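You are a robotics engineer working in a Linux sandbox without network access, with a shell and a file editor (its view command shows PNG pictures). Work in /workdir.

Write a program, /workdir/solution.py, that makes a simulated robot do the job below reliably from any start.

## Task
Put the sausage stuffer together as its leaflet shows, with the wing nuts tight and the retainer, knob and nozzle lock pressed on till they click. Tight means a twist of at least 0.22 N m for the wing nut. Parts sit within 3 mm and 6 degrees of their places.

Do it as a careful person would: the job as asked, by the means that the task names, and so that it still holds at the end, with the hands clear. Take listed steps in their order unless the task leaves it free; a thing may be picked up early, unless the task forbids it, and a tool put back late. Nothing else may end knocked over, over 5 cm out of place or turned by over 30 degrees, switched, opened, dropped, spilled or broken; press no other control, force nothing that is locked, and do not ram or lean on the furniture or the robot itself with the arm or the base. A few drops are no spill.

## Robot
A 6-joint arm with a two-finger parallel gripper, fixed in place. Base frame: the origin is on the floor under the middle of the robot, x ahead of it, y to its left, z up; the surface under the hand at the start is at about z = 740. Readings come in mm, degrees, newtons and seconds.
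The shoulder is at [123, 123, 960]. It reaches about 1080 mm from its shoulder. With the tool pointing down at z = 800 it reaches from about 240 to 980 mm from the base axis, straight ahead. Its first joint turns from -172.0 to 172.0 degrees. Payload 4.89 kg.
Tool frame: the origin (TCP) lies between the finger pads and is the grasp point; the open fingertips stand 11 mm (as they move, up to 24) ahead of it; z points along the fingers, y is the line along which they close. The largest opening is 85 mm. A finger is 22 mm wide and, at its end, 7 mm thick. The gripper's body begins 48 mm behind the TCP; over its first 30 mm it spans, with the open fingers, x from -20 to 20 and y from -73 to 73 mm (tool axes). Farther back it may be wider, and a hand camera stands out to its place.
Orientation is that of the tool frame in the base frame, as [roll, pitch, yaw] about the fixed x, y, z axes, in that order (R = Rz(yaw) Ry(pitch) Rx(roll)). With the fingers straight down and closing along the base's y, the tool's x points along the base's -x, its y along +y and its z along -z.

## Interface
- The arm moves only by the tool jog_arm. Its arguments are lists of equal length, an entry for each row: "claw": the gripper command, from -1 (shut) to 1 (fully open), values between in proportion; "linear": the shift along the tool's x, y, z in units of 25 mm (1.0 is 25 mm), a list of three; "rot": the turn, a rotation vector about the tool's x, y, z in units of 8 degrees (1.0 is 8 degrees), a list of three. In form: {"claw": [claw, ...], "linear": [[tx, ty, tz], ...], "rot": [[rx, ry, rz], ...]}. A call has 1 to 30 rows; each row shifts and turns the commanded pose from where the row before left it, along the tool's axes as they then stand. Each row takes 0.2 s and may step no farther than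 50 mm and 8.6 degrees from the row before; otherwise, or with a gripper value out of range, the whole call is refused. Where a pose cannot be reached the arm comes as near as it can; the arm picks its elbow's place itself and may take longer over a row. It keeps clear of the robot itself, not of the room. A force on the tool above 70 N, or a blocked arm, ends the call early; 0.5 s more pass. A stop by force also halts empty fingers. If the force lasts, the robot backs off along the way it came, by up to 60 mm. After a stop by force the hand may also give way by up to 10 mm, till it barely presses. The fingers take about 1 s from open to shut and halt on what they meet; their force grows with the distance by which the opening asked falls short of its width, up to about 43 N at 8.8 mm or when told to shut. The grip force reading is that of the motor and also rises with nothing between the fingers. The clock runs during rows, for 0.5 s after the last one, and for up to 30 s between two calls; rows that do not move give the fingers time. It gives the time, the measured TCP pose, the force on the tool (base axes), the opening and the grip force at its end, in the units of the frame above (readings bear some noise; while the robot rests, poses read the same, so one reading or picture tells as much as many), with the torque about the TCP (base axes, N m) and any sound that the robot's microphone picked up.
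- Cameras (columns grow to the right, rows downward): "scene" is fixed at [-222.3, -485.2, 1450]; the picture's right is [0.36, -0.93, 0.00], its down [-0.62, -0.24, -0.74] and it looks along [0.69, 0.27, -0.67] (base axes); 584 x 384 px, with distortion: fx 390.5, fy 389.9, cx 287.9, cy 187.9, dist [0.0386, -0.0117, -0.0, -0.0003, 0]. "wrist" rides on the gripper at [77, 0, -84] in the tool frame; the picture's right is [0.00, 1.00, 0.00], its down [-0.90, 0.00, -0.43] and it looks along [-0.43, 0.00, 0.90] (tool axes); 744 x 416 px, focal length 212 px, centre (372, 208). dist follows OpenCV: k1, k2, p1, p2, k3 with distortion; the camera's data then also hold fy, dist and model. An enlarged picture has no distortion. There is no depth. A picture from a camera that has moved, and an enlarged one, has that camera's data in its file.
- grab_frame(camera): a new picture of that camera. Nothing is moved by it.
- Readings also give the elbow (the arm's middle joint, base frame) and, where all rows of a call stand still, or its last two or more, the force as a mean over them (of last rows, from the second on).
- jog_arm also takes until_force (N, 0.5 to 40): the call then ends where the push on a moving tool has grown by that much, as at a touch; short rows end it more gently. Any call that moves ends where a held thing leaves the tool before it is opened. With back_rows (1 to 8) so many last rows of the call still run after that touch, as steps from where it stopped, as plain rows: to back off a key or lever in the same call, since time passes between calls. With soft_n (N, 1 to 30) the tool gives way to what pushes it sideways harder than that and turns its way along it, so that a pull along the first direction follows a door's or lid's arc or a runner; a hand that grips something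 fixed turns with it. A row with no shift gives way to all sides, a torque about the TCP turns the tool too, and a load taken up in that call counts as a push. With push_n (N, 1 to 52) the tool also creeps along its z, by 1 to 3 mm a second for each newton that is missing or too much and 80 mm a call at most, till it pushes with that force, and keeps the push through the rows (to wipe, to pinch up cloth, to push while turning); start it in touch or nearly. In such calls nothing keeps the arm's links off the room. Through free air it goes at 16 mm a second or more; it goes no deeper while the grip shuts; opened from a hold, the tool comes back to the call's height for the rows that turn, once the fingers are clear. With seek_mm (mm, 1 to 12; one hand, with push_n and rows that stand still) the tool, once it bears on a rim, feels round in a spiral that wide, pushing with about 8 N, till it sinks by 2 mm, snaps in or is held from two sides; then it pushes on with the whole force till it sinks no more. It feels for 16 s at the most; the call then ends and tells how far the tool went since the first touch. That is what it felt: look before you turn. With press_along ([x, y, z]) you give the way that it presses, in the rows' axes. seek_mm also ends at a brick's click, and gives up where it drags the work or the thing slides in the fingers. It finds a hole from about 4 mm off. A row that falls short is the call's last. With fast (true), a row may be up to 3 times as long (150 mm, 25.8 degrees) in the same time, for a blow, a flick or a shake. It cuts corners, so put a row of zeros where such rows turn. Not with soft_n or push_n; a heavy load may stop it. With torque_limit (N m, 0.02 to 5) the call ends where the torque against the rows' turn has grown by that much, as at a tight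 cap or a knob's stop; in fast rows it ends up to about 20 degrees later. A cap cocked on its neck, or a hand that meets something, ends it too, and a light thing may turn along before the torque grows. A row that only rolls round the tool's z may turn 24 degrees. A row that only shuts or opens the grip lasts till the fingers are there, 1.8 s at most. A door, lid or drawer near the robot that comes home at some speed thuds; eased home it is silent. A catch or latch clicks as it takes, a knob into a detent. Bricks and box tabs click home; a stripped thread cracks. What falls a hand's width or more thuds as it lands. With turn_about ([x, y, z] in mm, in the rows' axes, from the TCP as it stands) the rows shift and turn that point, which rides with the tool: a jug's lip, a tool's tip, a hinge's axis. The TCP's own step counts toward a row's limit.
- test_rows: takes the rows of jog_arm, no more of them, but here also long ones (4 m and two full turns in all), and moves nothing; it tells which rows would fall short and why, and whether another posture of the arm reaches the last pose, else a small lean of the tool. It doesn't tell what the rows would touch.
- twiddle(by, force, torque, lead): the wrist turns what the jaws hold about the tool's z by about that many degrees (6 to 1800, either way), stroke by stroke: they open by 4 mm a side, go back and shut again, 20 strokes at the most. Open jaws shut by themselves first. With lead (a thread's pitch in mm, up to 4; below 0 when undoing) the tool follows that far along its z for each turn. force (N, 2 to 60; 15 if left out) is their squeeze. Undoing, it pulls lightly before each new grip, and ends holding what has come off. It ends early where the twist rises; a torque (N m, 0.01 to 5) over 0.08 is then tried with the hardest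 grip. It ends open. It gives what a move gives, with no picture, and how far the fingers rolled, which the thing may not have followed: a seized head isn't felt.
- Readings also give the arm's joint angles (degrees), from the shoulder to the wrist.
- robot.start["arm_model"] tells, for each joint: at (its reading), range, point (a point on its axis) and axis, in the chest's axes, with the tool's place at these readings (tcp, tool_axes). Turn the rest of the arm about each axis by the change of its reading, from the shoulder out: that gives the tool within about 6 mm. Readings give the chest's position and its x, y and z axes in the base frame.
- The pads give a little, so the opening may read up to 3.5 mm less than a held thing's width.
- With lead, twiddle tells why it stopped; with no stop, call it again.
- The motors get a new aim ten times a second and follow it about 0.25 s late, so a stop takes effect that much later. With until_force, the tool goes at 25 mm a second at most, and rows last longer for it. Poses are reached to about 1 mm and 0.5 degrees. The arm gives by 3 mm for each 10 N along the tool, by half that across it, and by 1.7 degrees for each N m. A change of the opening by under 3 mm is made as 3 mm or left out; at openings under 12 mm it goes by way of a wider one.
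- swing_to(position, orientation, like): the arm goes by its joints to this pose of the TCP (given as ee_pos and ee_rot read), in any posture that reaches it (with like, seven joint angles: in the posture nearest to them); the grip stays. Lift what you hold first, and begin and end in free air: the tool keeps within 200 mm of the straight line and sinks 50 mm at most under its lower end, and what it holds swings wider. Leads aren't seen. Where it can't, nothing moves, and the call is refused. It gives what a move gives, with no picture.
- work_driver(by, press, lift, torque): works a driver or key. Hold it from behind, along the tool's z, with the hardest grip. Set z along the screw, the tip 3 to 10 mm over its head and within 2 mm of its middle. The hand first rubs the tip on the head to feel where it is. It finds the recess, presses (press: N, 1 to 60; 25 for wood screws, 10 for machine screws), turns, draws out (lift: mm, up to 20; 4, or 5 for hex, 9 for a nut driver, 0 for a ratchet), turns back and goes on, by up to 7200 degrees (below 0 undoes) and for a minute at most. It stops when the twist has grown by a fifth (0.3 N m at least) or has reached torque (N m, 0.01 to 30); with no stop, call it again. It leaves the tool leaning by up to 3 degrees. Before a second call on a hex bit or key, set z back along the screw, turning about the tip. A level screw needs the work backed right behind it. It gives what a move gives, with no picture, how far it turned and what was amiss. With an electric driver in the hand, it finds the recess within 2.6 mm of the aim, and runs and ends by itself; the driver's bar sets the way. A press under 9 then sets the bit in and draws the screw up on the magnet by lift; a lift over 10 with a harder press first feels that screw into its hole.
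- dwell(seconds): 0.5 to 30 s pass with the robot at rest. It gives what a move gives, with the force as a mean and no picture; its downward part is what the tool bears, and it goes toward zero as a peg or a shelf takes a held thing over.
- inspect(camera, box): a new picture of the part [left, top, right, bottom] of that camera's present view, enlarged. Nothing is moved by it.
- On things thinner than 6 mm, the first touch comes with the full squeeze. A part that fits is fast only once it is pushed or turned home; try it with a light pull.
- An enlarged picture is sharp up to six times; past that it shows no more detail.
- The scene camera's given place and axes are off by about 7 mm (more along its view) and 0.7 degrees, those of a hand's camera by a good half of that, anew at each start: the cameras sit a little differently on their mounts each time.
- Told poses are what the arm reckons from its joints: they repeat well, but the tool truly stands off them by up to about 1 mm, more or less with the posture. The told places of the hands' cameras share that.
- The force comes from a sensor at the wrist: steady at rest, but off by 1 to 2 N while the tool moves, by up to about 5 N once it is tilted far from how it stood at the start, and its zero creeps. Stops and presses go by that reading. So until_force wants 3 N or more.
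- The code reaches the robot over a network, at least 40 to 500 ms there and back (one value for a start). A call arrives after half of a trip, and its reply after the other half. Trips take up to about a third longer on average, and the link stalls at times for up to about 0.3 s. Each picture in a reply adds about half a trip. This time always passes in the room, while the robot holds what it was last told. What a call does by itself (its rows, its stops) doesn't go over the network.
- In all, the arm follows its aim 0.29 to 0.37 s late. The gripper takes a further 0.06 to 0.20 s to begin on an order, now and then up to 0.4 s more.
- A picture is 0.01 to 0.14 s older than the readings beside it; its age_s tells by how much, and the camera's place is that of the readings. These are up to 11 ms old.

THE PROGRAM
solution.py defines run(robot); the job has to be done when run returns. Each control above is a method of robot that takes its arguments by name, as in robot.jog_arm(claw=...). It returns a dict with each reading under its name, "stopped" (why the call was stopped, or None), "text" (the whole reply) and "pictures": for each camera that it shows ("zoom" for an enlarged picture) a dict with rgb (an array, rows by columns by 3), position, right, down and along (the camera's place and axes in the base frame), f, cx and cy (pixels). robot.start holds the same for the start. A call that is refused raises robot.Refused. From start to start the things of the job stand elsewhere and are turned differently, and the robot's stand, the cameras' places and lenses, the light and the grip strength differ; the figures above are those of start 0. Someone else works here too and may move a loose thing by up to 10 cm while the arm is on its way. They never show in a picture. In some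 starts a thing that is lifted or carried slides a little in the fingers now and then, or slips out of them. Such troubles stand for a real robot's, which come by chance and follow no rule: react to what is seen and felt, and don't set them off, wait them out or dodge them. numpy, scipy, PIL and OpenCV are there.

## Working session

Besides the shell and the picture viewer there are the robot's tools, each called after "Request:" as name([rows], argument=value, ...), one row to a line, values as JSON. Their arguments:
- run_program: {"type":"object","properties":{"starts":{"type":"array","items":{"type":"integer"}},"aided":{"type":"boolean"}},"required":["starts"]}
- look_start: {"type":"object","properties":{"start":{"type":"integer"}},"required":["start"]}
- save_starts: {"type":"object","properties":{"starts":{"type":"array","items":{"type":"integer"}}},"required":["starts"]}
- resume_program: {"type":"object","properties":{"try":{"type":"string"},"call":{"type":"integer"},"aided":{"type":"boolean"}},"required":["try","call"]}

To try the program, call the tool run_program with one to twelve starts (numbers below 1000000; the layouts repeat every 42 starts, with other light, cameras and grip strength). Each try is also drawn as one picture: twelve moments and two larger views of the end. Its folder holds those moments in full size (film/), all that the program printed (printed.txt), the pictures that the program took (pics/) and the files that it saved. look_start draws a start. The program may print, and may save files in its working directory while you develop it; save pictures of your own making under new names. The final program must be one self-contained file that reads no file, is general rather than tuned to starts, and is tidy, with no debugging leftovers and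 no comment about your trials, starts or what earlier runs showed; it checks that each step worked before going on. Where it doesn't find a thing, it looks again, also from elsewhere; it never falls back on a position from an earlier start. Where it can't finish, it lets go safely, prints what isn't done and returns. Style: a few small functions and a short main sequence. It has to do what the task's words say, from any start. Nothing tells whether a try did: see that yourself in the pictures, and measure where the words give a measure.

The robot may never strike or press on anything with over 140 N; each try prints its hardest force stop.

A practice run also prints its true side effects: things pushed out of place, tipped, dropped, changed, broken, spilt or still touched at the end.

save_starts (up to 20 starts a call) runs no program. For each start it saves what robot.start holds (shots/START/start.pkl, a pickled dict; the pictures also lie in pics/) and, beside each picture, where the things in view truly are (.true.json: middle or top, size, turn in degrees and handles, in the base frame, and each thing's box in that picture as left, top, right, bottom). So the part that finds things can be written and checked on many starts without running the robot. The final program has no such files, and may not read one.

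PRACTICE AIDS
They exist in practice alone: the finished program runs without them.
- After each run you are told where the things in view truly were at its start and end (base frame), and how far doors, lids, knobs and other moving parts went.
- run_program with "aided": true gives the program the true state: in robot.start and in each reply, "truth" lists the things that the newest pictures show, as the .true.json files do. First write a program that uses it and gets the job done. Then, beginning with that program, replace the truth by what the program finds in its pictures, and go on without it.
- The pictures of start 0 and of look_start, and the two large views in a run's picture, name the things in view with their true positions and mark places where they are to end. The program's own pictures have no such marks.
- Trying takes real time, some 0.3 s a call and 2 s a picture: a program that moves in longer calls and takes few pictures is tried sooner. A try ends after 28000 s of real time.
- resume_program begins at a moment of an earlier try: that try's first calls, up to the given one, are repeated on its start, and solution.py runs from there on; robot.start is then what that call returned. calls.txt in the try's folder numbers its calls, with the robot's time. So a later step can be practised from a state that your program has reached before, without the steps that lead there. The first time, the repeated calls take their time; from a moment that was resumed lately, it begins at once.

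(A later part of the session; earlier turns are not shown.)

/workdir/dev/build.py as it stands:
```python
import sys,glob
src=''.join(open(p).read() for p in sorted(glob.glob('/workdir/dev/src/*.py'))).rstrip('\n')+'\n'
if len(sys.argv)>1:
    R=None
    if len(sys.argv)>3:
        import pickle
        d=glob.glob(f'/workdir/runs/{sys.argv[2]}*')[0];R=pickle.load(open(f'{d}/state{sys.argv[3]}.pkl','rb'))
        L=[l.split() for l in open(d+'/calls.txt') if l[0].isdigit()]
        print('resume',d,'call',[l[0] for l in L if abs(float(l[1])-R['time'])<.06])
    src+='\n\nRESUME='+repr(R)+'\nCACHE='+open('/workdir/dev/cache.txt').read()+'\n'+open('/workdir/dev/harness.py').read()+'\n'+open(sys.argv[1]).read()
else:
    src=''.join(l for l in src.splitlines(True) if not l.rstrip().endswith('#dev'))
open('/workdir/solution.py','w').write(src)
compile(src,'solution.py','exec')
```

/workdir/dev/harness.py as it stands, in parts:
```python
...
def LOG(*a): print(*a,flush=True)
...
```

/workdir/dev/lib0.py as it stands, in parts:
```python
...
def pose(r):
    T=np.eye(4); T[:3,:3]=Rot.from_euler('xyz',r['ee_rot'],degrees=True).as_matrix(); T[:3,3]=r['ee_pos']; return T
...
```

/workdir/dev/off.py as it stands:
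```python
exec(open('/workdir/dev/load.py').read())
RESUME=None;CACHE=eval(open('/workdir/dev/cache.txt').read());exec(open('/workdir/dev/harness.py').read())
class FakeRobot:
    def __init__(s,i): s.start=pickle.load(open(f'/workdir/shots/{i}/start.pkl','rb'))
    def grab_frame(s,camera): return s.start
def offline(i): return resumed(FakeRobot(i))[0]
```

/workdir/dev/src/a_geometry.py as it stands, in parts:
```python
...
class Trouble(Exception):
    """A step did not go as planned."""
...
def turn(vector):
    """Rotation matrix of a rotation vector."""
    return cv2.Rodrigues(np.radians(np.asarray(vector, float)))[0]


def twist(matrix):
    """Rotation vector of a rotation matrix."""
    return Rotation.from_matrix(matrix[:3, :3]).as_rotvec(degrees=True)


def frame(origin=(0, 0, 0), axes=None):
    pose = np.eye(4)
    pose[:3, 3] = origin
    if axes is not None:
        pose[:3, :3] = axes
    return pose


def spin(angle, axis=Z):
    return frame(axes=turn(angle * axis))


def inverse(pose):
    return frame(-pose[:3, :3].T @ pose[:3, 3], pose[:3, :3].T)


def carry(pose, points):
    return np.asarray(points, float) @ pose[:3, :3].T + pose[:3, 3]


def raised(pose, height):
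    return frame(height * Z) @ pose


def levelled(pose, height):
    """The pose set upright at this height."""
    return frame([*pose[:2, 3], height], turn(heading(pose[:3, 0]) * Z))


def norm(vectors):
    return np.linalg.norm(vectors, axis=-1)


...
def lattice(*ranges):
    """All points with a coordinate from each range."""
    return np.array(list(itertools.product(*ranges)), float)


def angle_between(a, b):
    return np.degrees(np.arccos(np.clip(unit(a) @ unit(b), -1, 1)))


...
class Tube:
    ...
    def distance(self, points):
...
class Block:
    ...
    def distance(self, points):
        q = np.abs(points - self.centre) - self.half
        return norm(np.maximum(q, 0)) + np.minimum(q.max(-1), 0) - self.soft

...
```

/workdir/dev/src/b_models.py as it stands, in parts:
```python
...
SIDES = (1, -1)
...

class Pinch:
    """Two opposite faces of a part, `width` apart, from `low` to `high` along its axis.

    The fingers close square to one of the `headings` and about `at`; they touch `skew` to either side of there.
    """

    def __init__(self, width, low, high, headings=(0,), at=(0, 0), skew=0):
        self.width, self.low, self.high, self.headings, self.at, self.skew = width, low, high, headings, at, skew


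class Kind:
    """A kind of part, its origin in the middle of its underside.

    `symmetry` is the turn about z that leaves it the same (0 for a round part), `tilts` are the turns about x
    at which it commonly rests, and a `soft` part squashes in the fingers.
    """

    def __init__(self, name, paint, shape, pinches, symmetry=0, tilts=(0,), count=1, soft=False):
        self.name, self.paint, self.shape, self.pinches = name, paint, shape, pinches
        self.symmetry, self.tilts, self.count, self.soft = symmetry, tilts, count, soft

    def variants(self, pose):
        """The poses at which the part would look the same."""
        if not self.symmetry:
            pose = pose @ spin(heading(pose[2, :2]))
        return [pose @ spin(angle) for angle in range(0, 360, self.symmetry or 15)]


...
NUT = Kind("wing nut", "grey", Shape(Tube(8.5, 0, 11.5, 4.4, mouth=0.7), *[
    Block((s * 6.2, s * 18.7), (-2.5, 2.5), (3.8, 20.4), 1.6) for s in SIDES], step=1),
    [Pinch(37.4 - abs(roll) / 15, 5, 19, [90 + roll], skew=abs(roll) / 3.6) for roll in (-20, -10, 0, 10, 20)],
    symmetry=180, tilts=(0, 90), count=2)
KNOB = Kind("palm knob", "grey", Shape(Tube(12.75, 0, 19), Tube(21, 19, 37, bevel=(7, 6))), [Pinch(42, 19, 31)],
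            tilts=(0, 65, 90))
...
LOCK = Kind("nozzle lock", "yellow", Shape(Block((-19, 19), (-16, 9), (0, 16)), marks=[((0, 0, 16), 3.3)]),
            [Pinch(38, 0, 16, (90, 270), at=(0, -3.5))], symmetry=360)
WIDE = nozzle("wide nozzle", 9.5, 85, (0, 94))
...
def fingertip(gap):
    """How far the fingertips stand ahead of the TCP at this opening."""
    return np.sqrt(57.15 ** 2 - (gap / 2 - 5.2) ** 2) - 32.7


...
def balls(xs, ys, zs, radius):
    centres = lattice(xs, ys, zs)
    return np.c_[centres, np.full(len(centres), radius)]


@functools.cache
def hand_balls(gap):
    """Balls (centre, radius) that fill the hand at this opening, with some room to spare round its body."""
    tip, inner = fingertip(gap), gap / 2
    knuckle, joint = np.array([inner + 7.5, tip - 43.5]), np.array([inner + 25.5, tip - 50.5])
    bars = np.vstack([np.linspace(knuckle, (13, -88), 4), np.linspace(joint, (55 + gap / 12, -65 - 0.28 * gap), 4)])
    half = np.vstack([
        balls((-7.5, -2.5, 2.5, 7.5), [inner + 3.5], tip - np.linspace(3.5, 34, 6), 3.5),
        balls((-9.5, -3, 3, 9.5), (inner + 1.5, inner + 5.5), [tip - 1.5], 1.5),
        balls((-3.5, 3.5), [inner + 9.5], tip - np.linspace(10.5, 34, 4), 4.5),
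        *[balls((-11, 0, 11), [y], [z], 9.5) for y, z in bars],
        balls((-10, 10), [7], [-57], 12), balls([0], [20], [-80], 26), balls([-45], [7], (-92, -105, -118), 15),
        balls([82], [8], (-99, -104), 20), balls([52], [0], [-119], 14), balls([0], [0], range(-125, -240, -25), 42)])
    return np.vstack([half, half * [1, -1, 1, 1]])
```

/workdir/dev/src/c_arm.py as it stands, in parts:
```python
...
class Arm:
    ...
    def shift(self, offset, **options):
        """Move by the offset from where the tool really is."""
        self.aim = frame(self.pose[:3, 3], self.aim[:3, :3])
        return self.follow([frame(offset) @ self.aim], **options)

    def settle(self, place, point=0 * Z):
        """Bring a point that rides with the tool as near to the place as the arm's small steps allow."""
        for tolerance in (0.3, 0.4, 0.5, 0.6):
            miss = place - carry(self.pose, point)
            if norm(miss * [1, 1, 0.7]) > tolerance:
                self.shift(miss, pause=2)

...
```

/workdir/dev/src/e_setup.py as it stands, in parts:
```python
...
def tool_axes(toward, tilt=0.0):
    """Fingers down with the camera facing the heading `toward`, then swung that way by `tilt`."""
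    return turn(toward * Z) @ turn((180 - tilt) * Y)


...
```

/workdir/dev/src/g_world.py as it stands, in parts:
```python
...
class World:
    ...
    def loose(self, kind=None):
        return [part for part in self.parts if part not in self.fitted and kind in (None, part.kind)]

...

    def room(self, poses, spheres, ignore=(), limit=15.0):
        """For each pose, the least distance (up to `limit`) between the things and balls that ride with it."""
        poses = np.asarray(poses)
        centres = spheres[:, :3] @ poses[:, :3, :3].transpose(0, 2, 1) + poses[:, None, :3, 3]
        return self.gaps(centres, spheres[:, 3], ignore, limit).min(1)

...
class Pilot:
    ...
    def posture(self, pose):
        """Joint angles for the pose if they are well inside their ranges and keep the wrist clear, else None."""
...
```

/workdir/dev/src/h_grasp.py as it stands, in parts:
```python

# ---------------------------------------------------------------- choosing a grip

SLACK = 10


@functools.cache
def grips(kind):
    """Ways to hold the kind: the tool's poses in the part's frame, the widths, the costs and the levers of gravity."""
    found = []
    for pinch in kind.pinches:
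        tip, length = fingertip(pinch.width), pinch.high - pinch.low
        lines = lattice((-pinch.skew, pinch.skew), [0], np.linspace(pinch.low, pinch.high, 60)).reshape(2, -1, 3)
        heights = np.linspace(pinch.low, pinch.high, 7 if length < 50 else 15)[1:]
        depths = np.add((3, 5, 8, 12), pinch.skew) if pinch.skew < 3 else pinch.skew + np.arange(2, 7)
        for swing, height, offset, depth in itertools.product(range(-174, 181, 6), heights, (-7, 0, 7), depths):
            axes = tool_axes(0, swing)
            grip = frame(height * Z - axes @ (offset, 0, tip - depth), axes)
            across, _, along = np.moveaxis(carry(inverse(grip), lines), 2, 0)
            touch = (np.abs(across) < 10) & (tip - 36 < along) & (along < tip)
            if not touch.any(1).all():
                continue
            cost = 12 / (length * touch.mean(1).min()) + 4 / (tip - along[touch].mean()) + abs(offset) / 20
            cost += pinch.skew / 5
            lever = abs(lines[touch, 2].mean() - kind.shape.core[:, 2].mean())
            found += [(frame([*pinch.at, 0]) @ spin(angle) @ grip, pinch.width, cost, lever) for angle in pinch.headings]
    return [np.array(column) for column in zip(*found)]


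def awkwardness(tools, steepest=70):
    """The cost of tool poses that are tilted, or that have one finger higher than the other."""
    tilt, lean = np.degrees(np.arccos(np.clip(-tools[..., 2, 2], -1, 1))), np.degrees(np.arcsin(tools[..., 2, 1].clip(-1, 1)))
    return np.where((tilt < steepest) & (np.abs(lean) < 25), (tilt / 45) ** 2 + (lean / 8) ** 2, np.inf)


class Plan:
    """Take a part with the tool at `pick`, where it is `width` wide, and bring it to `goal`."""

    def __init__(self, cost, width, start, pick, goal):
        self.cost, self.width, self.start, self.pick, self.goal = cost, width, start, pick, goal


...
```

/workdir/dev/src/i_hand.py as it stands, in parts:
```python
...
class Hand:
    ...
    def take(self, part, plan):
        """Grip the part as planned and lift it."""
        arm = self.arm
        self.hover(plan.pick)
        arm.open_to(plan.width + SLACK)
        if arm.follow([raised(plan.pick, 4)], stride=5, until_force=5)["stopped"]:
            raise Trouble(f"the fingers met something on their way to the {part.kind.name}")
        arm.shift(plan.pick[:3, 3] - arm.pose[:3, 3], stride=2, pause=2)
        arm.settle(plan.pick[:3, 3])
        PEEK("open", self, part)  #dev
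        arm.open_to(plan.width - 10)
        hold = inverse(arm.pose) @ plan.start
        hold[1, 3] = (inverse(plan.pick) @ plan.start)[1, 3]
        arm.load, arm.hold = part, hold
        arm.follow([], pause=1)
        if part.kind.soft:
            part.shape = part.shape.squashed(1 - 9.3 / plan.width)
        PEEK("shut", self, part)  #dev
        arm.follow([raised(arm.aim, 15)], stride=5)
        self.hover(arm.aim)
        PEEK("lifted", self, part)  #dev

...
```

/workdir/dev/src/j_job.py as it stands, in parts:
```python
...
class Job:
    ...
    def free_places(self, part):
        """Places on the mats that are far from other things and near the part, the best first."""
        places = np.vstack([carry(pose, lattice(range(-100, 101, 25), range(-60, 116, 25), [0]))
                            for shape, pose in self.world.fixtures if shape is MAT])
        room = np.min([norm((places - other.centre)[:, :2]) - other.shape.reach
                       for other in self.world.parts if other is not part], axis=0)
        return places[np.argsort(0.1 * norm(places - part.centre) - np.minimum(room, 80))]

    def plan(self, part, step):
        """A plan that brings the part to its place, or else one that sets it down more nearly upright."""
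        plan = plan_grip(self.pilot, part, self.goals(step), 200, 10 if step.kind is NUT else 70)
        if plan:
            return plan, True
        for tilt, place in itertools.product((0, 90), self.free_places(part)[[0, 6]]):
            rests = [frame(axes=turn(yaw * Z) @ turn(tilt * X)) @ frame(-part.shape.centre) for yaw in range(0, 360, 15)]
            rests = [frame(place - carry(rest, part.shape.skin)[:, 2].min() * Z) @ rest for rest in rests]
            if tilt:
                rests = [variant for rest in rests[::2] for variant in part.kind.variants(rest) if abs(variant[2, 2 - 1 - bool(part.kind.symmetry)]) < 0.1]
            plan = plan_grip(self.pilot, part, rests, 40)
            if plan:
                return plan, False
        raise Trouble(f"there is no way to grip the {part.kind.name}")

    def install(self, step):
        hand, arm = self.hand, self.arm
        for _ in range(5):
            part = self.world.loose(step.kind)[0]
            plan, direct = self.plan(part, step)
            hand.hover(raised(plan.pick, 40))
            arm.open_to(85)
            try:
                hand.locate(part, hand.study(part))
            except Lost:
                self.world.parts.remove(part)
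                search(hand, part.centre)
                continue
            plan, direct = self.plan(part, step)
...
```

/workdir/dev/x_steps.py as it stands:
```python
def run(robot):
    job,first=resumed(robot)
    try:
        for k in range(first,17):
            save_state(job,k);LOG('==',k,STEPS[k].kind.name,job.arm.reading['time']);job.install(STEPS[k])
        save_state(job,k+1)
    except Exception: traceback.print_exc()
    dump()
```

```bash
kill -- -$(cat /tmp/bash_jobs.1000/6a313026e2c0/pid) 2>/dev/null; cd /workdir/dev; export OMP_NUM_THREADS=1; python - <<'EOF'
p='src/b_models.py';s=open(p).read()
s=s.replace("skew=abs(roll) / 3.6)","skew=abs(roll) / 4)")
s=s.replace('''@functools.cache
def hand_balls(gap):''','''def tip_balls(gap):
    """Balls (centre, radius) along the edges of the fingertips."""
    return balls((-9.5, -3, 3, 9.5), np.outer(SIDES, (gap / 2 + 1.5, gap / 2 + 5.5)).ravel(), [fingertip(gap) - 1.5], 1.5)


@functools.cache
def hand_balls(gap):''')
s=s.replace('''        balls((-9.5, -3, 3, 9.5), (inner + 1.5, inner + 5.5), [tip - 1.5], 1.5),
''','')
s=s.replace("return np.vstack([half, half * [1, -1, 1, 1]])","return np.vstack([tip_balls(gap), half, half * [1, -1, 1, 1]])")
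open(p,'w').write(s)
open('src/h_grasp.py','w').write('''

# ---------------------------------------------------------------- choosing a grip

SLACK = 10


@functools.cache
def grips(kind):
    """Ways to hold the kind: the tool's poses in the part's frame, the widths, the costs and the levers of gravity."""
    found = []
    for pinch in kind.pinches:
        tip, length = fingertip(pinch.width), pinch.high - pinch.low
        lines = lattice((-pinch.skew, pinch.skew), [0], np.linspace(pinch.low, pinch.high, 60)).reshape(2, -1, 3)
        heights = np.linspace(pinch.low, pinch.high, 7 if length < 50 else 15)[1:]
        depths = pinch.skew + np.array((1, 2, 2.5, 3, 4) if pinch.skew else (3, 5, 8, 12))
        for swing, height, offset, depth in itertools.product(range(-174, 181, 6), heights, (-7, 0, 7), depths):
            axes = tool_axes(0, swing)
            grip = frame(height * Z - axes @ (offset, 0, tip - depth), axes)
            across, _, along = np.moveaxis(carry(inverse(grip), lines), 2, 0)
            touch = (np.abs(across) < 10.5) & (tip - 36 < along) & (along < tip)
            if touch.any(1).all():
                cost = 12 / (length * touch.mean(1).min()) + 4 / (tip - along[touch].mean()) + abs(offset) / 20
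                lever = abs(lines[touch, 2].mean() - kind.shape.core[:, 2].mean())
                found += [(frame([*pinch.at, 0]) @ spin(angle) @ grip, pinch.width, cost + pinch.skew / 5, lever)
                          for angle in pinch.headings]
    return [np.array(column) for column in zip(*found)]


def awkwardness(tools, steepest=70):
    """The cost of tool poses that are tilted, or that have one finger higher than the other."""
    tilt, lean = np.degrees(np.arccos(np.clip(-tools[..., 2, 2], -1, 1))), np.degrees(np.arcsin(tools[..., 2, 1].clip(-1, 1)))
    return np.where((tilt < steepest) & (np.abs(lean) < 25), (tilt / 45) ** 2 + (lean / 8) ** 2, np.inf)


def tightness(world, part, tools, spheres, steepest=70):
    """The cost of tool poses that are awkward, or that bring these balls close to anything but the part."""
    costs = awkwardness(tools, steepest)
    live = costs < np.inf
    if live.any():
        room = world.room(tools[live], spheres, [part], 4)
        costs[live] += np.where(room > 0, 2.5 / (room.clip(0) + 1) - 0.5, np.inf)
    return costs


class Plan:
    """Take a part that lies at `start` with the tool at `pick`, where it is `width` wide, and bring it to `goal`."""

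    def __init__(self, cost, width, start, pick, goal):
        self.cost, self.width, self.start, self.pick, self.goal = cost, width, start, pick, goal


def easiest(pilot, part, tools, width, rise, steepest=70):
    """The cost and index of the best of these tool poses, each to be reached from `rise` above it."""
    opened, closed = hand_balls(round(width + SLACK)), hand_balls(round(width))
    costs = tightness(pilot.world, part, tools, np.vstack([opened, closed]), steepest)
    costs += np.array([norm(twist(inverse(pilot.arm.aim) @ tool)) if cost < np.inf else 0 for tool, cost in zip(tools, costs)]) / 600
    best = np.inf, None
    for index in np.argsort(costs):
        if costs[index] >= best[0]:
            break
        way = [raised(tools[index], height) for height in np.arange(10, rise + 15, 10)]
        if all(pilot.posture(pose) is not None for pose in (tools[index], way[-1])):
            room = pilot.world.room(way, opened, [part], 10).min()
            if room > 1:
                best = min(best, (costs[index] + 8 / room - 8 / 10, index), key=lambda entry: entry[0])
    return best


def candidates(world, part, starts, goals, steepest):
    """Grips (least cost in all, own cost, pose, width) that leave the fingertips room, roughly the best first."""
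    poses, widths, costs, levers = grips(part.kind)
    costs = costs + levers * max(norm(starts[0, :2, 2]), norm(goals[0, :2, 2])) / 25
    bounds = costs + awkwardness(starts[:, None] @ poses).min(0) + awkwardness(goals[:, None] @ poses, steepest).min(0)
    order, tips = np.argsort(bounds)[:np.isfinite(bounds).sum()], tip_balls(widths.min())
    for batch in np.split(order, range(400, len(order), 400)):
        least = costs[batch] + tightness(world, part, starts[:, None] @ poses[batch], tips).min(0)
        live = least < np.inf
        least[live] += tightness(world, part, goals[:, None] @ poses[batch[live]], tips, steepest).min(0)
        for rank in np.argsort(least)[:np.isfinite(least).sum()]:
            spheres, grip = hand_balls(round(widths[batch[rank]] + 2)), poses[batch[rank]]
            if (part.shape.distance(carry(grip, spheres[:, :3])) > spheres[:, 3]).all():
                yield least[rank], costs[batch[rank]], grip, widths[batch[rank]]


def plan_grip(pilot, part, goals, rise, steepest=70):
    """The best plan that takes the part to one of the goals, lowering it by `rise` at the end. None if there is none."""
    starts, goals = np.array(part.kind.variants(part.pose)), np.array(goals)
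    plans, patience = [], 600
    for least, cost, grip, width in candidates(pilot.world, part, starts, goals, steepest):
        patience -= 1 + 3 * len(plans)
        if patience < 0:
            break
        if all(least < plan.cost for plan in plans):
            pick_cost, pick = easiest(pilot, part, starts @ grip, width, 50)
            place_cost, place = (np.inf, None) if pick is None else easiest(pilot, part, goals @ grip, width, rise, steepest)
            if place is not None:
                plans.append(Plan(cost + pick_cost + place_cost, width, starts[pick], starts[pick] @ grip, goals[place]))
    return min(plans, key=lambda plan: plan.cost, default=None)
''')
EOF
(timeout 280 python t22.py nut 0 1 2 3 4 & timeout 280 python t22.py nut 5 6 7 8 9 > /tmp/o; wait; cat /tmp/o)
```

```text
start 0
  wing nut        2.7s r cost 10.4 w 36.7 parttilt  92 pick  38 lean  -7 place  54 cam  -80 high origin in tool [-6.5  0.  29.2] tips over foot 0.9
  wing nut        0.3s D cost  1.4 w 37.4 parttilt   0 pick   0 lean   0 place   0 cam  -45      origin in tool [ 0.   0.  26.8] tips over foot 4.0
  wing nut        0.4s r cost  7.5 w 37.4 parttilt  93 pick  27 lean   2 place  66 cam  -75 high origin in tool [-10.4  -0.   25.6] tips over foot 1.6
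  wing nut        0.3s D cost  1.4 w 37.4 parttilt   0 pick   0 lean   0 place   0 cam  -45      origin in tool [ 0.   0.  26.8] tips over foot 4.0
start 1
  wing nut        0.2s r cost 11.6 w 36.1 parttilt  91 pick  55 lean   5 place  36 cam  -50 low  origin in tool [ 4.2  0.  32.4] tips over foot 1.4
  wing nut        0.3s D cost  1.4 w 37.4 parttilt   0 pick   0 lean   0 place   0 cam  -45      origin in tool [ 0.   0.  26.8] tips over foot 4.0
   there is no way to grip the wing nut 93.29747425821236
start 2
  wing nut        0.3s r cost  8.6 w 36.1 parttilt  91 pick  43 lean   0 place  48 cam -100 high origin in tool [-7.1 -0.  28.7] tips over foot 1.0
  wing nut        0.3s D cost  1.5 w 37.4 parttilt   0 pick   0 lean   0 place   0 cam  -45      origin in tool [ 0.   0.  26.8] tips over foot 4.0
  wing nut        0.7s r cost  7.9 w 36.7 parttilt  91 pick   8 lean   8 place  10 cam  -45      origin in tool [ 2.7  0.  19.4] tips over foot 1.5
  wing nut        1.1s r cost  1.9 w 37.4 parttilt  90 pick   0 lean  -0 place   0 cam  -45      origin in tool [ 9.7  0.  17.8] tips over foot 3.5
  wing nut        1.1s r cost  1.9 w 37.4 parttilt  90 pick   0 lean  -0 place   0 cam  -45      origin in tool [ 9.7  0.  17.8] tips over foot 3.5
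  wing nut        1.2s r cost  1.9 w 37.4 parttilt  90 pick   0 lean  -0 place   0 cam  -45      origin in tool [ 9.7  0.  17.8] tips over foot 3.5
start 3
  wing nut        0.6s D cost  1.9 w 37.4 parttilt   1 pick   6 lean  -1 place   6 cam  -45 high origin in tool [-1.7 -0.  27.4] tips over foot 3.4
  wing nut        0.7s r cost  7.5 w 37.4 parttilt 136 pick   2 lean   0 place  48 cam  -45 low  origin in tool [16.6 -0.   9.2] tips over foot 2.3
  wing nut        0.5s r cost  6.3 w 37.4 parttilt  90 pick  36 lean  -0 place  54 cam   15 low  origin in tool [ 8.4 -0.  29. ] tips over foot 2.7
  wing nut        0.3s D cost  1.5 w 37.4 parttilt   0 pick   0 lean   0 place   0 cam  -45      origin in tool [ 0.   0.  26.8] tips over foot 4.0
start 4
   there is no way to grip the wing nut 88.90214548511753
  wing nut        1.6s r cost  2.2 w 37.4 parttilt  92 pick   3 lean   3 place   0 cam  -45      origin in tool [ 9.7 -0.  17.8] tips over foot 2.1
  wing nut        1.2s r cost 14.3 w 36.7 parttilt  90 pick  26 lean  10 place  66 cam  170 high origin in tool [-10.4  -0.   27.1] tips over foot 0.1
  wing nut        0.3s D cost  1.4 w 37.4 parttilt   0 pick   0 lean   0 place   0 cam  -45      origin in tool [ 0.   0.  26.8] tips over foot 4.0
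start 5
  wing nut        3.1s r cost  2.1 w 37.4 parttilt  93 pick   4 lean   1 place   0 cam  -45      origin in tool [ 9.7 -0.  17.8] tips over foot 2.5
  wing nut        1.1s r cost  1.9 w 37.4 parttilt  90 pick   0 lean  -0 place   0 cam  -45      origin in tool [ 9.7  0.  17.8] tips over foot 3.5
  wing nut        1.1s r cost  1.9 w 37.4 parttilt  90 pick   0 lean  -0 place   0 cam  -45      origin in tool [ 9.7  0.  17.8] tips over foot 3.5
  wing nut        1.2s r cost  1.9 w 37.4 parttilt  90 pick   0 lean  -0 place   0 cam  -45      origin in tool [ 9.7  0.  17.8] tips over foot 3.5
  wing nut        0.4s r cost  6.1 w 37.4 parttilt  91 pick  67 lean  -4 place  24 cam  -45 low  origin in tool [-2.1  0.  30.8] tips over foot 1.0
  wing nut        0.5s D cost  1.5 w 37.4 parttilt   0 pick   6 lean   0 place   6 cam  -45 low  origin in tool [ 1.7  0.  27.4] tips over foot 3.7
start 6
  wing nut        0.3s r cost  9.9 w 36.1 parttilt  92 pick  68 lean   3 place  24 cam  -50 low  origin in tool [-0.2 -0.  30.2] tips over foot -0.5
  wing nut        0.3s D cost  1.4 w 37.4 parttilt   0 pick   0 lean   0 place   0 cam  -45      origin in tool [ 0.   0.  26.8] tips over foot 4.0
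  wing nut        0.4s r cost 10.2 w 36.1 parttilt  91 pick  32 lean  -2 place  60 cam   -5 high origin in tool [-9.5 -0.  26.5] tips over foot 1.3
  wing nut        0.4s D cost  1.5 w 37.4 parttilt   0 pick   0 lean   0 place   0 cam  -45      origin in tool [ 0.   0.  26.8] tips over foot 4.0
start 7
  wing nut        0.5s r cost 13.4 w 36.7 parttilt  80 pick  34 lean  11 place  48 cam  -35 high origin in tool [-7.1 -0.  32.1] tips over foot 2.6
  wing nut        0.3s D cost  1.4 w 37.4 parttilt   0 pick   0 lean   0 place   0 cam  -45      origin in tool [ 0.   0.  26.8] tips over foot 4.0
  wing nut        0.5s r cost  6.8 w 36.7 parttilt  92 pick  56 lean   2 place  36 cam  -50 low  origin in tool [ 2.8  0.  30.9] tips over foot 1.7
  wing nut        0.3s D cost  1.4 w 37.4 parttilt   0 pick   0 lean   0 place   0 cam  -45      origin in tool [ 0.   0.  26.8] tips over foot 4.0
start 8
  wing nut        0.4s r cost 10.3 w 36.1 parttilt  90 pick  30 lean   2 place  60 cam  -65 high origin in tool [-9.5  0.  26.5] tips over foot 1.0
  wing nut        0.3s D cost  1.4 w 37.4 parttilt   0 pick   0 lean   0 place   0 cam  -45      origin in tool [ 0.   0.  26.8] tips over foot 4.0
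  wing nut        0.3s r cost 10.2 w 36.1 parttilt  91 pick  49 lean  -3 place  42 cam  -55 low  origin in tool [ 5.7  0.  31.1] tips over foot 1.4
  wing nut        0.3s D cost  1.4 w 37.4 parttilt   0 pick   0 lean   0 place   0 cam  -45      origin in tool [ 0.   0.  26.8] tips over foot 4.0
start 9
  wing nut        0.3s r cost 11.0 w 36.1 parttilt  91 pick  55 lean   3 place  36 cam  -55 low  origin in tool [ 4.2 -0.  32.4] tips over foot 1.2
  wing nut        0.4s D cost  1.4 w 37.4 parttilt   0 pick   0 lean   0 place   0 cam  -45      origin in tool [ 0.   0.  26.8] tips over foot 4.0
```

```bash
cd /workdir/dev; export OMP_NUM_THREADS=1; python - <<'EOF'
p='src/g_world.py';s=open(p).read()
s=s.replace('''    def room(self, poses, spheres, ignore=(), limit=15.0):
        """For each''','''    def rest(self, part):
        """Take small errors out of a loose part's pose: set it level, and down on what it stands on."""
        if norm(part.pose[:2, 2]) * part.shape.reach < 0.7 and part.pose[2, 2] > 0:
            part.pose = levelled(part.pose, part.pose[2, 3])
        poses = [raised(part.pose, height) for height in np.linspace(-2, 2, 41)]
        clear = self.room(poses, np.c_[part.shape.skin, 0 * part.shape.skin[:, 0]], self.parts, 1) >= 0
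        if clear.argmax():
            part.pose = poses[clear.argmax()]

    def room(self, poses, spheres, ignore=(), limit=15.0):
        """For each''')
open(p,'w').write(s)
p='src/j_job.py';s=open(p).read()
a=s.index("    def plan(self");b=s.index("    def install")
s=s[:a]+'''    def plan(self, part, step):
        """A plan that brings the part to its place, or else one that sets it down where it is easier to take."""
        self.world.rest(part)
        plan = plan_grip(self.pilot, part, self.goals(step), 200, 10 if step.kind is NUT else 70)
        if plan:
            return plan, True
        on_side = [turn(90 * axis) for axis in (X, -X, Y, -Y)] if part.pose[2, 2] < -0.3 else []
        for ways in filter(None, ([np.eye(3)], on_side, [part.kind.variants(part.pose)[0][:3, :3]])):
            rests = [frame(axes=turn(yaw * Z) @ way) @ frame(-part.shape.centre) for way in ways for yaw in range(0, 360, 15)]
            rests = [raised(rest, -carry(rest, part.shape.skin)[:, 2].min()) for rest in rests]
            for place in self.free_places(part)[[0, 6]]:
                plan = plan_grip(self.pilot, part, frame(place) @ rests, 40)
                if plan:
                    return plan, False
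        raise Trouble(f"there is no way to grip the {part.kind.name}")

'''+s[b:]
open(p,'w').write(s)
EOF
(timeout 280 python t22.py nut 0 1 2 3 4 & timeout 280 python t22.py nut 5 6 7 8 9 > /tmp/o; wait; cat /tmp/o) | grep -v ' D '
```

```text
start 0
  wing nut        2.8s r cost 10.0 w 36.7 parttilt  92 pick  38 lean  -7 place  54 cam  -80 high origin in tool [-6.5  0.  29.2] tips over foot 0.9
  wing nut        0.5s r cost  7.1 w 37.4 parttilt  93 pick  27 lean   2 place  66 cam  -75 high origin in tool [-11.   -0.   24.7] tips over foot 0.5
start 1
  wing nut        0.4s r cost  8.9 w 36.1 parttilt  91 pick  61 lean   5 place  30 cam  -50 low  origin in tool [ 2.5  0.  31.4] tips over foot 0.7
   there is no way to grip the wing nut 93.29747425821236
start 2
  wing nut        0.4s r cost  8.2 w 36.1 parttilt  91 pick  43 lean   0 place  48 cam -100 high origin in tool [-7.1 -0.  28.7] tips over foot 1.0
  wing nut        1.0s r cost  4.7 w 36.1 parttilt  91 pick   2 lean   2 place   2 cam  -44      origin in tool [-5. -0. 17.] tips over foot 1.8
  wing nut        0.5s r cost  8.8 w 36.1 parttilt  91 pick  43 lean   2 place  48 cam -110 high origin in tool [-7.1 -0.  28.7] tips over foot 0.4
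start 3
  wing nut        1.0s r cost  6.6 w 37.4 parttilt 136 pick   4 lean   0 place  42 cam  -45 low  origin in tool [17.7 -0.  10.2] tips over foot 1.1
  wing nut        0.5s r cost  6.3 w 37.4 parttilt  90 pick  36 lean  -0 place  54 cam   15 low  origin in tool [ 8.4 -0.  29. ] tips over foot 2.7
start 4
   there is no way to grip the wing nut 88.90214548511753
  wing nut        1.7s r cost  2.8 w 37.4 parttilt  92 pick   3 lean  -3 place   3 cam  -40      origin in tool [-9.7  0.  19.8] tips over foot 4.1
  wing nut        0.4s r cost  6.2 w 37.4 parttilt  92 pick  62 lean   3 place  30 cam  -45 low  origin in tool [ 0.2 -0.  32.2] tips over foot 2.8
start 5
  wing nut        3.4s r cost  2.5 w 37.4 parttilt  93 pick   3 lean  -1 place   3 cam  -39      origin in tool [-9.6  0.  16.8] tips over foot 2.6
  wing nut        0.4s r cost  6.2 w 37.4 parttilt  93 pick  57 lean   1 place  36 cam  -45 low  origin in tool [ 1.4 -0.  31.4] tips over foot 3.4
  wing nut        0.4s r cost  6.1 w 37.4 parttilt  91 pick  67 lean  -4 place  24 cam  -45 low  origin in tool [-2.1  0.  30.8] tips over foot 1.0
start 6
  wing nut        0.4s r cost  8.5 w 36.1 parttilt  92 pick  56 lean  -3 place  36 cam  -50 high origin in tool [-4.2  0.  30.4] tips over foot -8.8
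  wing nut        0.5s r cost  9.5 w 36.1 parttilt  91 pick  32 lean  -2 place  60 cam   -5 high origin in tool [-9.5 -0.  25.5] tips over foot 0.4
start 7
  wing nut        0.7s r cost 11.6 w 36.7 parttilt  80 pick  34 lean  11 place  48 cam  -35 high origin in tool [-7.1 -0.  31.1] tips over foot 1.8
  wing nut        0.3s r cost  6.8 w 36.7 parttilt  92 pick  56 lean   2 place  36 cam  -50 low  origin in tool [ 2.8  0.  30.9] tips over foot 1.7
start 8
  wing nut        0.5s r cost  9.7 w 36.1 parttilt  90 pick  30 lean   2 place  60 cam  -65 high origin in tool [-9.5  0.  26.5] tips over foot 1.0
  wing nut        0.3s r cost  8.6 w 36.1 parttilt  91 pick  49 lean  -3 place  42 cam  -55 low  origin in tool [ 5.7  0.  29.6] tips over foot 0.5
start 9
  wing nut        0.4s r cost  8.8 w 36.1 parttilt  91 pick  55 lean   3 place  36 cam  -55 low  origin in tool [ 4.2 -0.  31.4] tips over foot 0.6
```

```bash
cd /workdir/dev; export OMP_NUM_THREADS=1; cat > t23.py <<'EOF'
exec(open('/workdir/dev/off.py').read())
for i in range(10):
    job=offline(i);w=job.world
    for p in w.loose(NUT):
        near=sorted((round(o.shape.distance(carry(inverse(o.pose)@p.pose,p.shape.skin)).min()),o.kind.name) for o in w.parts if o is not p)[:2]
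        print(i,carry(inverse(w.mats[1]),p.centre).round(1),'tilt',round(angle_between(p.pose[:3,2],Z)),'roll',round(np.degrees(np.arcsin(p.pose[2,0]))),'low',round(carry(p.pose,p.shape.skin)[:,2].min(),1),near,[round(sh.distance(carry(inverse(P)@p.pose,p.shape.skin)).min(),1) for sh,P in w.fixtures][:6])
EOF
python t23.py; cat sv.py | head -30
```

```text
0 [-115.5  119.5    8.1] tilt 92 roll -3 low 749.4 [(42, 'palm knob'), (82, 'wide nozzle')] [np.float64(44.6), np.float64(39.3), np.float64(9.4), np.float64(-0.5), np.float64(324.6), np.float64(220.0)]
0 [ 11.4 -24.1   8.2] tilt 93 roll -2 low 749.3 [(40, 'thin nozzle'), (60, 'wide nozzle')] [np.float64(164.6), np.float64(196.3), np.float64(9.2), np.float64(-0.4), np.float64(446.4), np.float64(84.8)]
1 [11.2 51.5  8.1] tilt 91 roll 25 low 747.9 [(38, 'thin nozzle'), (80, 'steel nozzle')] [np.float64(179.2), np.float64(125.0), np.float64(8.4), np.float64(-1.4), np.float64(449.0), np.float64(145.5)]
1 [-104.7  133.2    7.9] tilt 93 roll 23 low 747.7 [(39, 'palm knob'), (98, 'thin nozzle')] [np.float64(65.1), np.float64(25.0), np.float64(8.4), np.float64(-1.6), np.float64(332.3), np.float64(232.1)]
2 [-52.5 -83.3   8.1] tilt 91 roll 20 low 749.1 [(22, 'washer'), (30, 'washer')] [np.float64(113.7), np.float64(237.0), np.float64(9.3), np.float64(-0.4), np.float64(388.1), np.float64(25.4)]
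2 [ 90.8 138.4   8.1] tilt 91 roll 18 low 749.2 [(41, 'wide nozzle'), (157, 'steel nozzle')] [np.float64(254.7), np.float64(140.2), np.float64(9.4), np.float64(-0.5), np.float64(532.3), np.float64(229.5)]
3 [ 147.2 -161.4    0.2] tilt 1 roll -1 low 739.8 [(71, 'steel nozzle'), (106, 'nozzle lock')] [np.float64(335.1), np.float64(371.5), np.float64(-0.3), np.float64(8.6), np.float64(586.3), np.float64(52.7)]
3 [-142.4  -40.5   -2.7] tilt 136 roll 0 low 738.4 [(57, 'palm knob'), (69, 'washer')] [np.float64(24.0), np.float64(187.0), np.float64(-1.5), np.float64(-0.5), np.float64(299.0), np.float64(72.8)]
4 [145.5 -22.9  -1.8] tilt 89 roll -17 low 739.0 [(89, 'steel nozzle'), (95, 'nozzle lock')] [np.float64(297.3), np.float64(266.2), np.float64(-1.0), np.float64(0.0), np.float64(567.1), np.float64(81.3)]
4 [-61.   43.3   8.9] tilt 92 roll 3 low 750.3 [(40, 'thin nozzle'), (49, 'palm knob')] [np.float64(94.0), np.float64(117.5), np.float64(10.1), np.float64(0.4), np.float64(363.8), np.float64(144.7)]
5 [-102.4  119.9    8.5] tilt 93 roll 1 low 750.0 [(65, 'guide bush'), (143, 'wide nozzle')] [np.float64(60.5), np.float64(35.5), np.float64(10.0), np.float64(-0.1), np.float64(347.8), np.float64(226.1)]
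5 [  28.2 -121.5    8.7] tilt 91 roll -4 low 749.8 [(23, 'washer'), (83, 'palm knob')] [np.float64(199.9), np.float64(283.0), np.float64(10.0), np.float64(0.2), np.float64(491.1), np.float64(28.7)]
6 [39.6 26.   8.2] tilt 92 roll 23 low 748.2 [(38, 'wide nozzle'), (52, 'nozzle lock')] [np.float64(202.6), np.float64(168.8), np.float64(8.8), np.float64(-1.1), np.float64(472.7), np.float64(114.4)]
6 [-124.8  -34.7    8.1] tilt 91 roll 22 low 748.6 [(39, 'palm knob'), (67, 'washer')] [np.float64(33.5), np.float64(190.5), np.float64(9.1), np.float64(-0.8), np.float64(304.5), np.float64(71.2)]
7 [ 135.7 -168.7   -0.2] tilt 80 roll -20 low 739.4 [(56, 'steel nozzle'), (79, 'wide nozzle')] [np.float64(322.2), np.float64(370.3), np.float64(-1.0), np.float64(1.3), np.float64(592.5), np.float64(47.2)]
7 [ 19.1 -66.1   8.7] tilt 92 roll -8 low 749.9 [(44, 'washer'), (60, 'steel nozzle')] [np.float64(179.8), np.float64(232.8), np.float64(9.6), np.float64(0.1), np.float64(470.7), np.float64(45.9)]
8 [-143.7  -37.5   -2.1] tilt 90 roll 18 low 739.7 [(50, 'palm knob'), (73, 'washer')] [np.float64(25.4), np.float64(183.4), np.float64(-0.6), np.float64(3.2), np.float64(300.1), np.float64(77.6)]
8 [28.4 -2.9  8. ] tilt 91 roll -23 low 749.1 [(28, 'guide bush'), (30, 'nozzle lock')] [np.float64(193.5), np.float64(173.9), np.float64(8.8), np.float64(-1.1), np.float64(471.1), np.float64(90.1)]
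9 [-2.2 80.5  7.5] tilt 91 roll 17 low 748.7 [(62, 'thin nozzle'), (78, 'palm knob')] [np.float64(159.8), np.float64(88.0), np.float64(9.1), np.float64(-1.0), np.float64(450.8), np.float64(184.2)]
exec(open('/workdir/dev/load.py').read())
def loadsv(i,run='007'):
    d=pickle.load(open(f'/workdir/runs/{run}_start{i}/log.pkl','rb'))
    V=[(tag,View(pic,tool,d['mount'],[(finger_shape(gap),tool)])) for tag,pic,tool,gap in d['log']]
    return d['base'],V,d
def ortho(v,base,x0,x1,y0,y1,z,s=1.5,grid=50):
    xs,ys=np.meshgrid(np.arange(x0,x1,1/s),np.arange(y1,y0,-1/s))
    P=carry(base,np.stack([xs,ys,0*xs],-1));P[...,2]=z
    uv=v.locate(P).astype('f4')
    im=cv2.remap(v.rgb,uv,None,cv2.INTER_CUBIC)
    im=Image.fromarray((255*(im/255.)**.7).astype('u1'));d=ImageDraw.Draw(im)
    for a in range(-600,601,grid):
        for b in range(-600,601,grid):
            x,y=(a-x0)*s,(y1-b)*s
            d.line([x-2,y,x+2,y],fill=(0,255,255));d.line([x,y-2,x,y+2],fill=(0,255,255))
        d.text(((a-x0)*s,0),str(a),fill=(255,255,0));d.text((0,(y1-a)*s),str(a),fill=(255,255,0))
    return im
if __name__=='__main__':
    base,V,d=loadsv(int(sys.argv[1]))
    S=[v for t,v in V if t=='survey']
    sheet([Image.fromarray(draw(v,[])).rotate(180) for v in S],2)
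```

```bash
cd /workdir/dev; export OMP_NUM_THREADS=1; python - <<'EOF'
p='src/b_models.py';s=open(p).read()
a=s.index("class Pinch");b=s.index("class Kind")
s=s[:a]+'''class Pinch:
    """Two opposite faces of a part, `width` apart, that reach from `low` to `high` along z.

    The fingers close along y, turned to one of the `headings`, and touch `skew` to either side of the z axis.
    These axes are the part's own unless `seat` gives others.
    """

    def __init__(self, width, low, high, headings=(0,), skew=0, seat=np.eye(4)):
        self.width, self.low, self.high, self.headings, self.skew, self.seat = width, low, high, headings, skew, seat


'''+s[b:]
s=s.replace("[Pinch(38, 0, 16, (90, 270), at=(0, -3.5))]","[Pinch(38, 0, 16, (90, 270), seat=frame(-3.5 * Y))]")
s=s.replace('''for roll in (-20, -10, 0, 10, 20)],
    symmetry''','''for roll in (-20, -10, 0, 10, 20)]
    + [Pinch(20.4, -10, 10, (0, 180), seat=frame(10.2 * Z, np.array([Y, Z, X]).T))],
    symmetry''')
open(p,'w').write(s)
p='src/h_grasp.py';s=open(p).read()
a=s.index("@functools.cache");b=s.index("def awkwardness")
s=s[:a]+'''@functools.cache
def grips(kind, pinch):
    """Ways to hold the kind by this pinch: the tool's poses in the part's frame, their costs, and gravity's levers."""
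    tip, length, found = fingertip(pinch.width), pinch.high - pinch.low, []
    lines = lattice((-pinch.skew, pinch.skew), [0], np.linspace(pinch.low, pinch.high, 60)).reshape(2, -1, 3)
    heights = np.linspace(pinch.low, pinch.high, 7 if length < 50 else 15)[1:]
    depths = pinch.skew + np.array((1, 2, 2.5, 3, 4) if pinch.skew else (3, 5, 8, 12))
    middle = carry(inverse(pinch.seat), kind.shape.core)[:, 2].mean()
    for swing, height, offset, depth in itertools.product(range(-174, 181, 6), heights, (-7, 0, 7), depths):
        axes = tool_axes(0, swing)
        grip = frame(height * Z - axes @ (offset, 0, tip - depth), axes)
        across, _, along = np.moveaxis(carry(inverse(grip), lines), 2, 0)
        touch = (np.abs(across) < 10.5) & (tip - 36 < along) & (along < tip)
        if touch.any(1).all():
            cost = 12 / (length * touch.mean(1).min()) + 4 / (tip - along[touch].mean()) + abs(offset) / 20 + pinch.skew / 5
            found += [(pinch.seat @ spin(angle) @ grip, cost, abs(lines[touch, 2].mean() - middle)) for angle in pinch.headings]
    return [np.array(column) for column in zip(*found)]


'''+s[b:]
a=s.index("def candidates")
s=s[:a]+'''def candidates(world, part, pinch, starts, goals, steepest):
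    """Grips (least cost in all, own cost, pose) that leave the fingertips room, roughly the best first."""
    poses, costs, levers = grips(part.kind, pinch)
    tips, spheres = tip_balls(pinch.width), hand_balls(round(pinch.width + 2))
    costs = costs + levers * max(norm(starts[0, :2, 2]), norm(goals[0, :2, 2])) / 25
    bounds = costs + awkwardness(starts[:, None] @ poses).min(0) + awkwardness(goals[:, None] @ poses, steepest).min(0)
    order = np.argsort(bounds)[:np.isfinite(bounds).sum()]
    for batch in np.split(order, range(400, len(order), 400)):
        least = costs[batch] + tightness(world, part, starts[:, None] @ poses[batch], tips).min(0)
        live = least < np.inf
        least[live] += tightness(world, part, goals[:, None] @ poses[batch[live]], tips, steepest).min(0)
        for rank in np.argsort(least)[:np.isfinite(least).sum()]:
            if (part.shape.distance(carry(poses[batch[rank]], spheres[:, :3])) > spheres[:, 3]).all():
                yield least[rank], costs[batch[rank]], poses[batch[rank]]


def plan_grip(pilot, part, goals, rise, steepest=70):
    """The best plan that takes the part to one of the goals, lowering it by `rise` at the end. None if there is none."""
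    starts, goals, plans = np.array(part.kind.variants(part.pose)), np.array(goals), []
    for pinch in part.kind.pinches:
        patience = 600
        for least, cost, grip in candidates(pilot.world, part, pinch, starts, goals, steepest):
            patience -= 1 + 3 * len(plans)
            if patience < 0:
                break
            if all(least < plan.cost for plan in plans):
                pick_cost, pick = easiest(pilot, part, starts @ grip, pinch.width, 50)
                if pick is None:
                    continue
                place_cost, place = easiest(pilot, part, goals @ grip, pinch.width, rise, steepest)
                if place is not None:
                    plans.append(Plan(cost + pick_cost + place_cost, pinch.width, starts[pick], starts[pick] @ grip, goals[place]))
    return min(plans, key=lambda plan: plan.cost, default=None)
'''
open(p,'w').write(s)
EOF
(timeout 280 python t22.py nut 0 1 2 3 4 & timeout 280 python t22.py nut 5 6 7 8 9 > /tmp/o; wait; cat /tmp/o) | grep -v ' D '; python build.py x_steps.py 015 10
```

```text
start 0
  wing nut        3.1s r cost 10.0 w 36.7 parttilt  92 pick  38 lean  -7 place  54 cam  -80 high origin in tool [-6.5  0.  29.2] tips over foot 0.9
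  wing nut        0.5s r cost  7.1 w 37.4 parttilt  93 pick  27 lean   2 place  66 cam  -75 high origin in tool [-11.   -0.   24.7] tips over foot 0.5
start 1
  wing nut        0.4s r cost  8.9 w 36.1 parttilt  91 pick  61 lean   5 place  30 cam  -50 low  origin in tool [ 2.5  0.  31.4] tips over foot 0.7
  wing nut        1.4s r cost  2.2 w 20.4 parttilt  93 pick   3 lean   3 place   3 cam  -42      origin in tool [-3.  10.2 19.9] tips over foot 4.1
  wing nut        0.6s r cost 10.0 w 36.1 parttilt  93 pick  33 lean  -3 place  60 cam  115 high origin in tool [-9.5  0.  26.5] tips over foot 1.1
start 2
  wing nut        0.4s r cost  8.2 w 36.1 parttilt  91 pick  43 lean   0 place  48 cam -100 high origin in tool [-7.1 -0.  28.7] tips over foot 1.0
  wing nut        1.3s r cost  4.7 w 36.1 parttilt  91 pick   2 lean   2 place   2 cam  -44      origin in tool [-5. -0. 17.] tips over foot 1.8
  wing nut        0.4s r cost  8.8 w 36.1 parttilt  91 pick  43 lean   2 place  48 cam -110 high origin in tool [-7.1 -0.  28.7] tips over foot 0.4
start 3
  wing nut        1.3s r cost  6.6 w 37.4 parttilt 136 pick   4 lean   0 place  42 cam  -45 low  origin in tool [17.7 -0.  10.2] tips over foot 1.1
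  wing nut        0.5s r cost  6.4 w 37.4 parttilt  90 pick  36 lean  -0 place  54 cam   15 low  origin in tool [ 9.7 -0.  26.9] tips over foot 0.2
start 4
  wing nut        0.7s r cost  3.6 w 20.4 parttilt  89 pick   1 lean   1 place   1 cam  -53      origin in tool [ -6.3 -10.2  17.2] tips over foot 1.3
  wing nut        0.5s r cost  8.5 w 36.7 parttilt  89 pick  59 lean  -7 place  30 cam  -50 low  origin in tool [ 1.3 -0.  32.8] tips over foot 0.6
  wing nut        2.1s r cost  2.0 w 20.4 parttilt  92 pick   3 lean  -2 place   3 cam  -40      origin in tool [ -0.  -10.2  19.2] tips over foot 2.6
  wing nut        0.6s r cost  6.3 w 37.4 parttilt  92 pick  56 lean   3 place  36 cam  -45 low  origin in tool [ 1.4 -0.  31.4] tips over foot 2.8
start 5
  wing nut        4.1s r cost  2.3 w 20.4 parttilt  93 pick   4 lean   3 place   4 cam  -39      origin in tool [ 0.  10.2 19.2] tips over foot 2.5
  wing nut        1.4s r cost  2.2 w 20.4 parttilt  93 pick   4 lean   3 place   4 cam  -39      origin in tool [ 0.  10.2 19.2] tips over foot 2.5
  wing nut        1.4s r cost  2.2 w 20.4 parttilt  93 pick   4 lean   3 place   4 cam  -39      origin in tool [ 0.  10.2 19.2] tips over foot 2.5
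  wing nut        1.5s r cost  2.2 w 20.4 parttilt  93 pick   4 lean   3 place   4 cam  -39      origin in tool [ 0.  10.2 19.2] tips over foot 2.5
  wing nut        0.5s r cost  6.1 w 37.4 parttilt  91 pick  67 lean  -4 place  24 cam  -45 low  origin in tool [-2.1  0.  30.8] tips over foot 1.0
start 6
  wing nut        0.5s r cost  8.5 w 36.1 parttilt  92 pick  56 lean  -3 place  36 cam  -50 high origin in tool [-4.2  0.  30.4] tips over foot -8.8
  wing nut        0.5s r cost  9.5 w 36.1 parttilt  91 pick  32 lean  -2 place  60 cam   -5 high origin in tool [-9.5 -0.  25.5] tips over foot 0.4
start 7
  wing nut        0.7s r cost 11.6 w 36.7 parttilt  80 pick  34 lean  11 place  48 cam  -35 high origin in tool [-7.1 -0.  31.1] tips over foot 1.8
  wing nut        0.6s r cost  6.8 w 36.7 parttilt  92 pick  56 lean   2 place  36 cam  -50 low  origin in tool [ 2.8  0.  30.9] tips over foot 1.7
start 8
  wing nut        0.6s r cost  9.7 w 36.1 parttilt  90 pick  30 lean   2 place  60 cam  -65 high origin in tool [-9.5  0.  26.5] tips over foot 1.0
  wing nut        0.4s r cost  8.6 w 36.1 parttilt  91 pick  49 lean  -3 place  42 cam  -55 low  origin in tool [ 5.7  0.  29.6] tips over foot 0.5
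start 9
  wing nut        0.5s r cost  8.8 w 36.1 parttilt  91 pick  55 lean   3 place  36 cam  -55 low  origin in tool [ 4.2 -0.  31.4] tips over foot 0.6
resume /workdir/runs/015_start0 call ['576']
```

```bash
cd /workdir/dev; export OMP_NUM_THREADS=1; python - <<'EOF'
p='src/j_job.py';s=open(p).read()
s=s.replace('''                plan = plan_grip(self.pilot, part, frame(place) @ rests, 40)
''','''                handy = [rest for rest in rests if abs(rest[2, 2]) > 0.95 or angle_between(rest[:2, 2], -place[:2]) < 35]
                plan = plan_grip(self.pilot, part, frame(place) @ handy, 40)
''')
s=s.replace('''            plan, direct = self.plan(part, step)
            LOG("  plan"''','''            plan, direct = self.plan(part, step)
            LOG("  plan"''')
open(p,'w').write(s)
p='src/i_hand.py';s=open(p).read()
s=s.replace('''        arm.shift(plan.pick[:3, 3] - arm.pose[:3, 3], stride=2, pause=2)
        arm.settle(plan.pick[:3, 3])
''','''        arm.shift(plan.pick[:3, 3] - arm.pose[:3, 3], stride=2, pause=2)
        arm.settle(plan.pick[:3, 3])
        LOG("  at pick", arm.pose[:3, 3] - plan.pick[:3, 3], arm.reading["wrist_force"])  #dev
''')
open(p,'w').write(s)
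EOF
timeout 280 python t22.py nut 5 2; python build.py x_steps.py 015 10
```

```text
start 5
  wing nut        3.3s r cost  2.4 w 20.4 parttilt  93 pick   4 lean  -3 place   4 cam  -24      origin in tool [ -0.  -10.2  19.2] tips over foot 2.5
  wing nut        0.5s r cost  6.3 w 37.4 parttilt  93 pick  51 lean   1 place  42 cam  -45 low  origin in tool [ 4.2 -0.  30.2] tips over foot 2.0
  wing nut        0.6s D cost  1.4 w 37.4 parttilt   0 pick   0 lean   0 place   0 cam  -45      origin in tool [ 0.   0.  26.8] tips over foot 4.0
  wing nut        0.5s r cost  6.1 w 37.4 parttilt  91 pick  67 lean  -4 place  24 cam  -45 low  origin in tool [-2.1  0.  30.8] tips over foot 1.0
  wing nut        1.6s D cost  1.5 w 37.4 parttilt   0 pick   6 lean   0 place   6 cam  -45 low  origin in tool [ 1.7  0.  27.4] tips over foot 3.7
start 2
  wing nut        0.5s r cost  8.2 w 36.1 parttilt  91 pick  43 lean   0 place  48 cam -100 high origin in tool [-7.1 -0.  28.7] tips over foot 1.0
  wing nut        1.0s D cost  1.5 w 37.4 parttilt   0 pick   0 lean   0 place   0 cam  -45      origin in tool [ 0.   0.  26.8] tips over foot 4.0
  wing nut        0.9s r cost  4.7 w 36.1 parttilt  91 pick   2 lean   2 place   2 cam  -74      origin in tool [-5. -0. 17.] tips over foot 1.8
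  wing nut        0.4s r cost  8.5 w 36.1 parttilt  91 pick  61 lean  -2 place  30 cam  -50 low  origin in tool [ 2.5  0.  30.4] tips over foot 0.4
  wing nut        0.6s D cost  1.4 w 37.4 parttilt   0 pick   0 lean   0 place   0 cam  -45      origin in tool [ 0.   0.  26.8] tips over foot 4.0
resume /workdir/runs/015_start0 call ['576']
```

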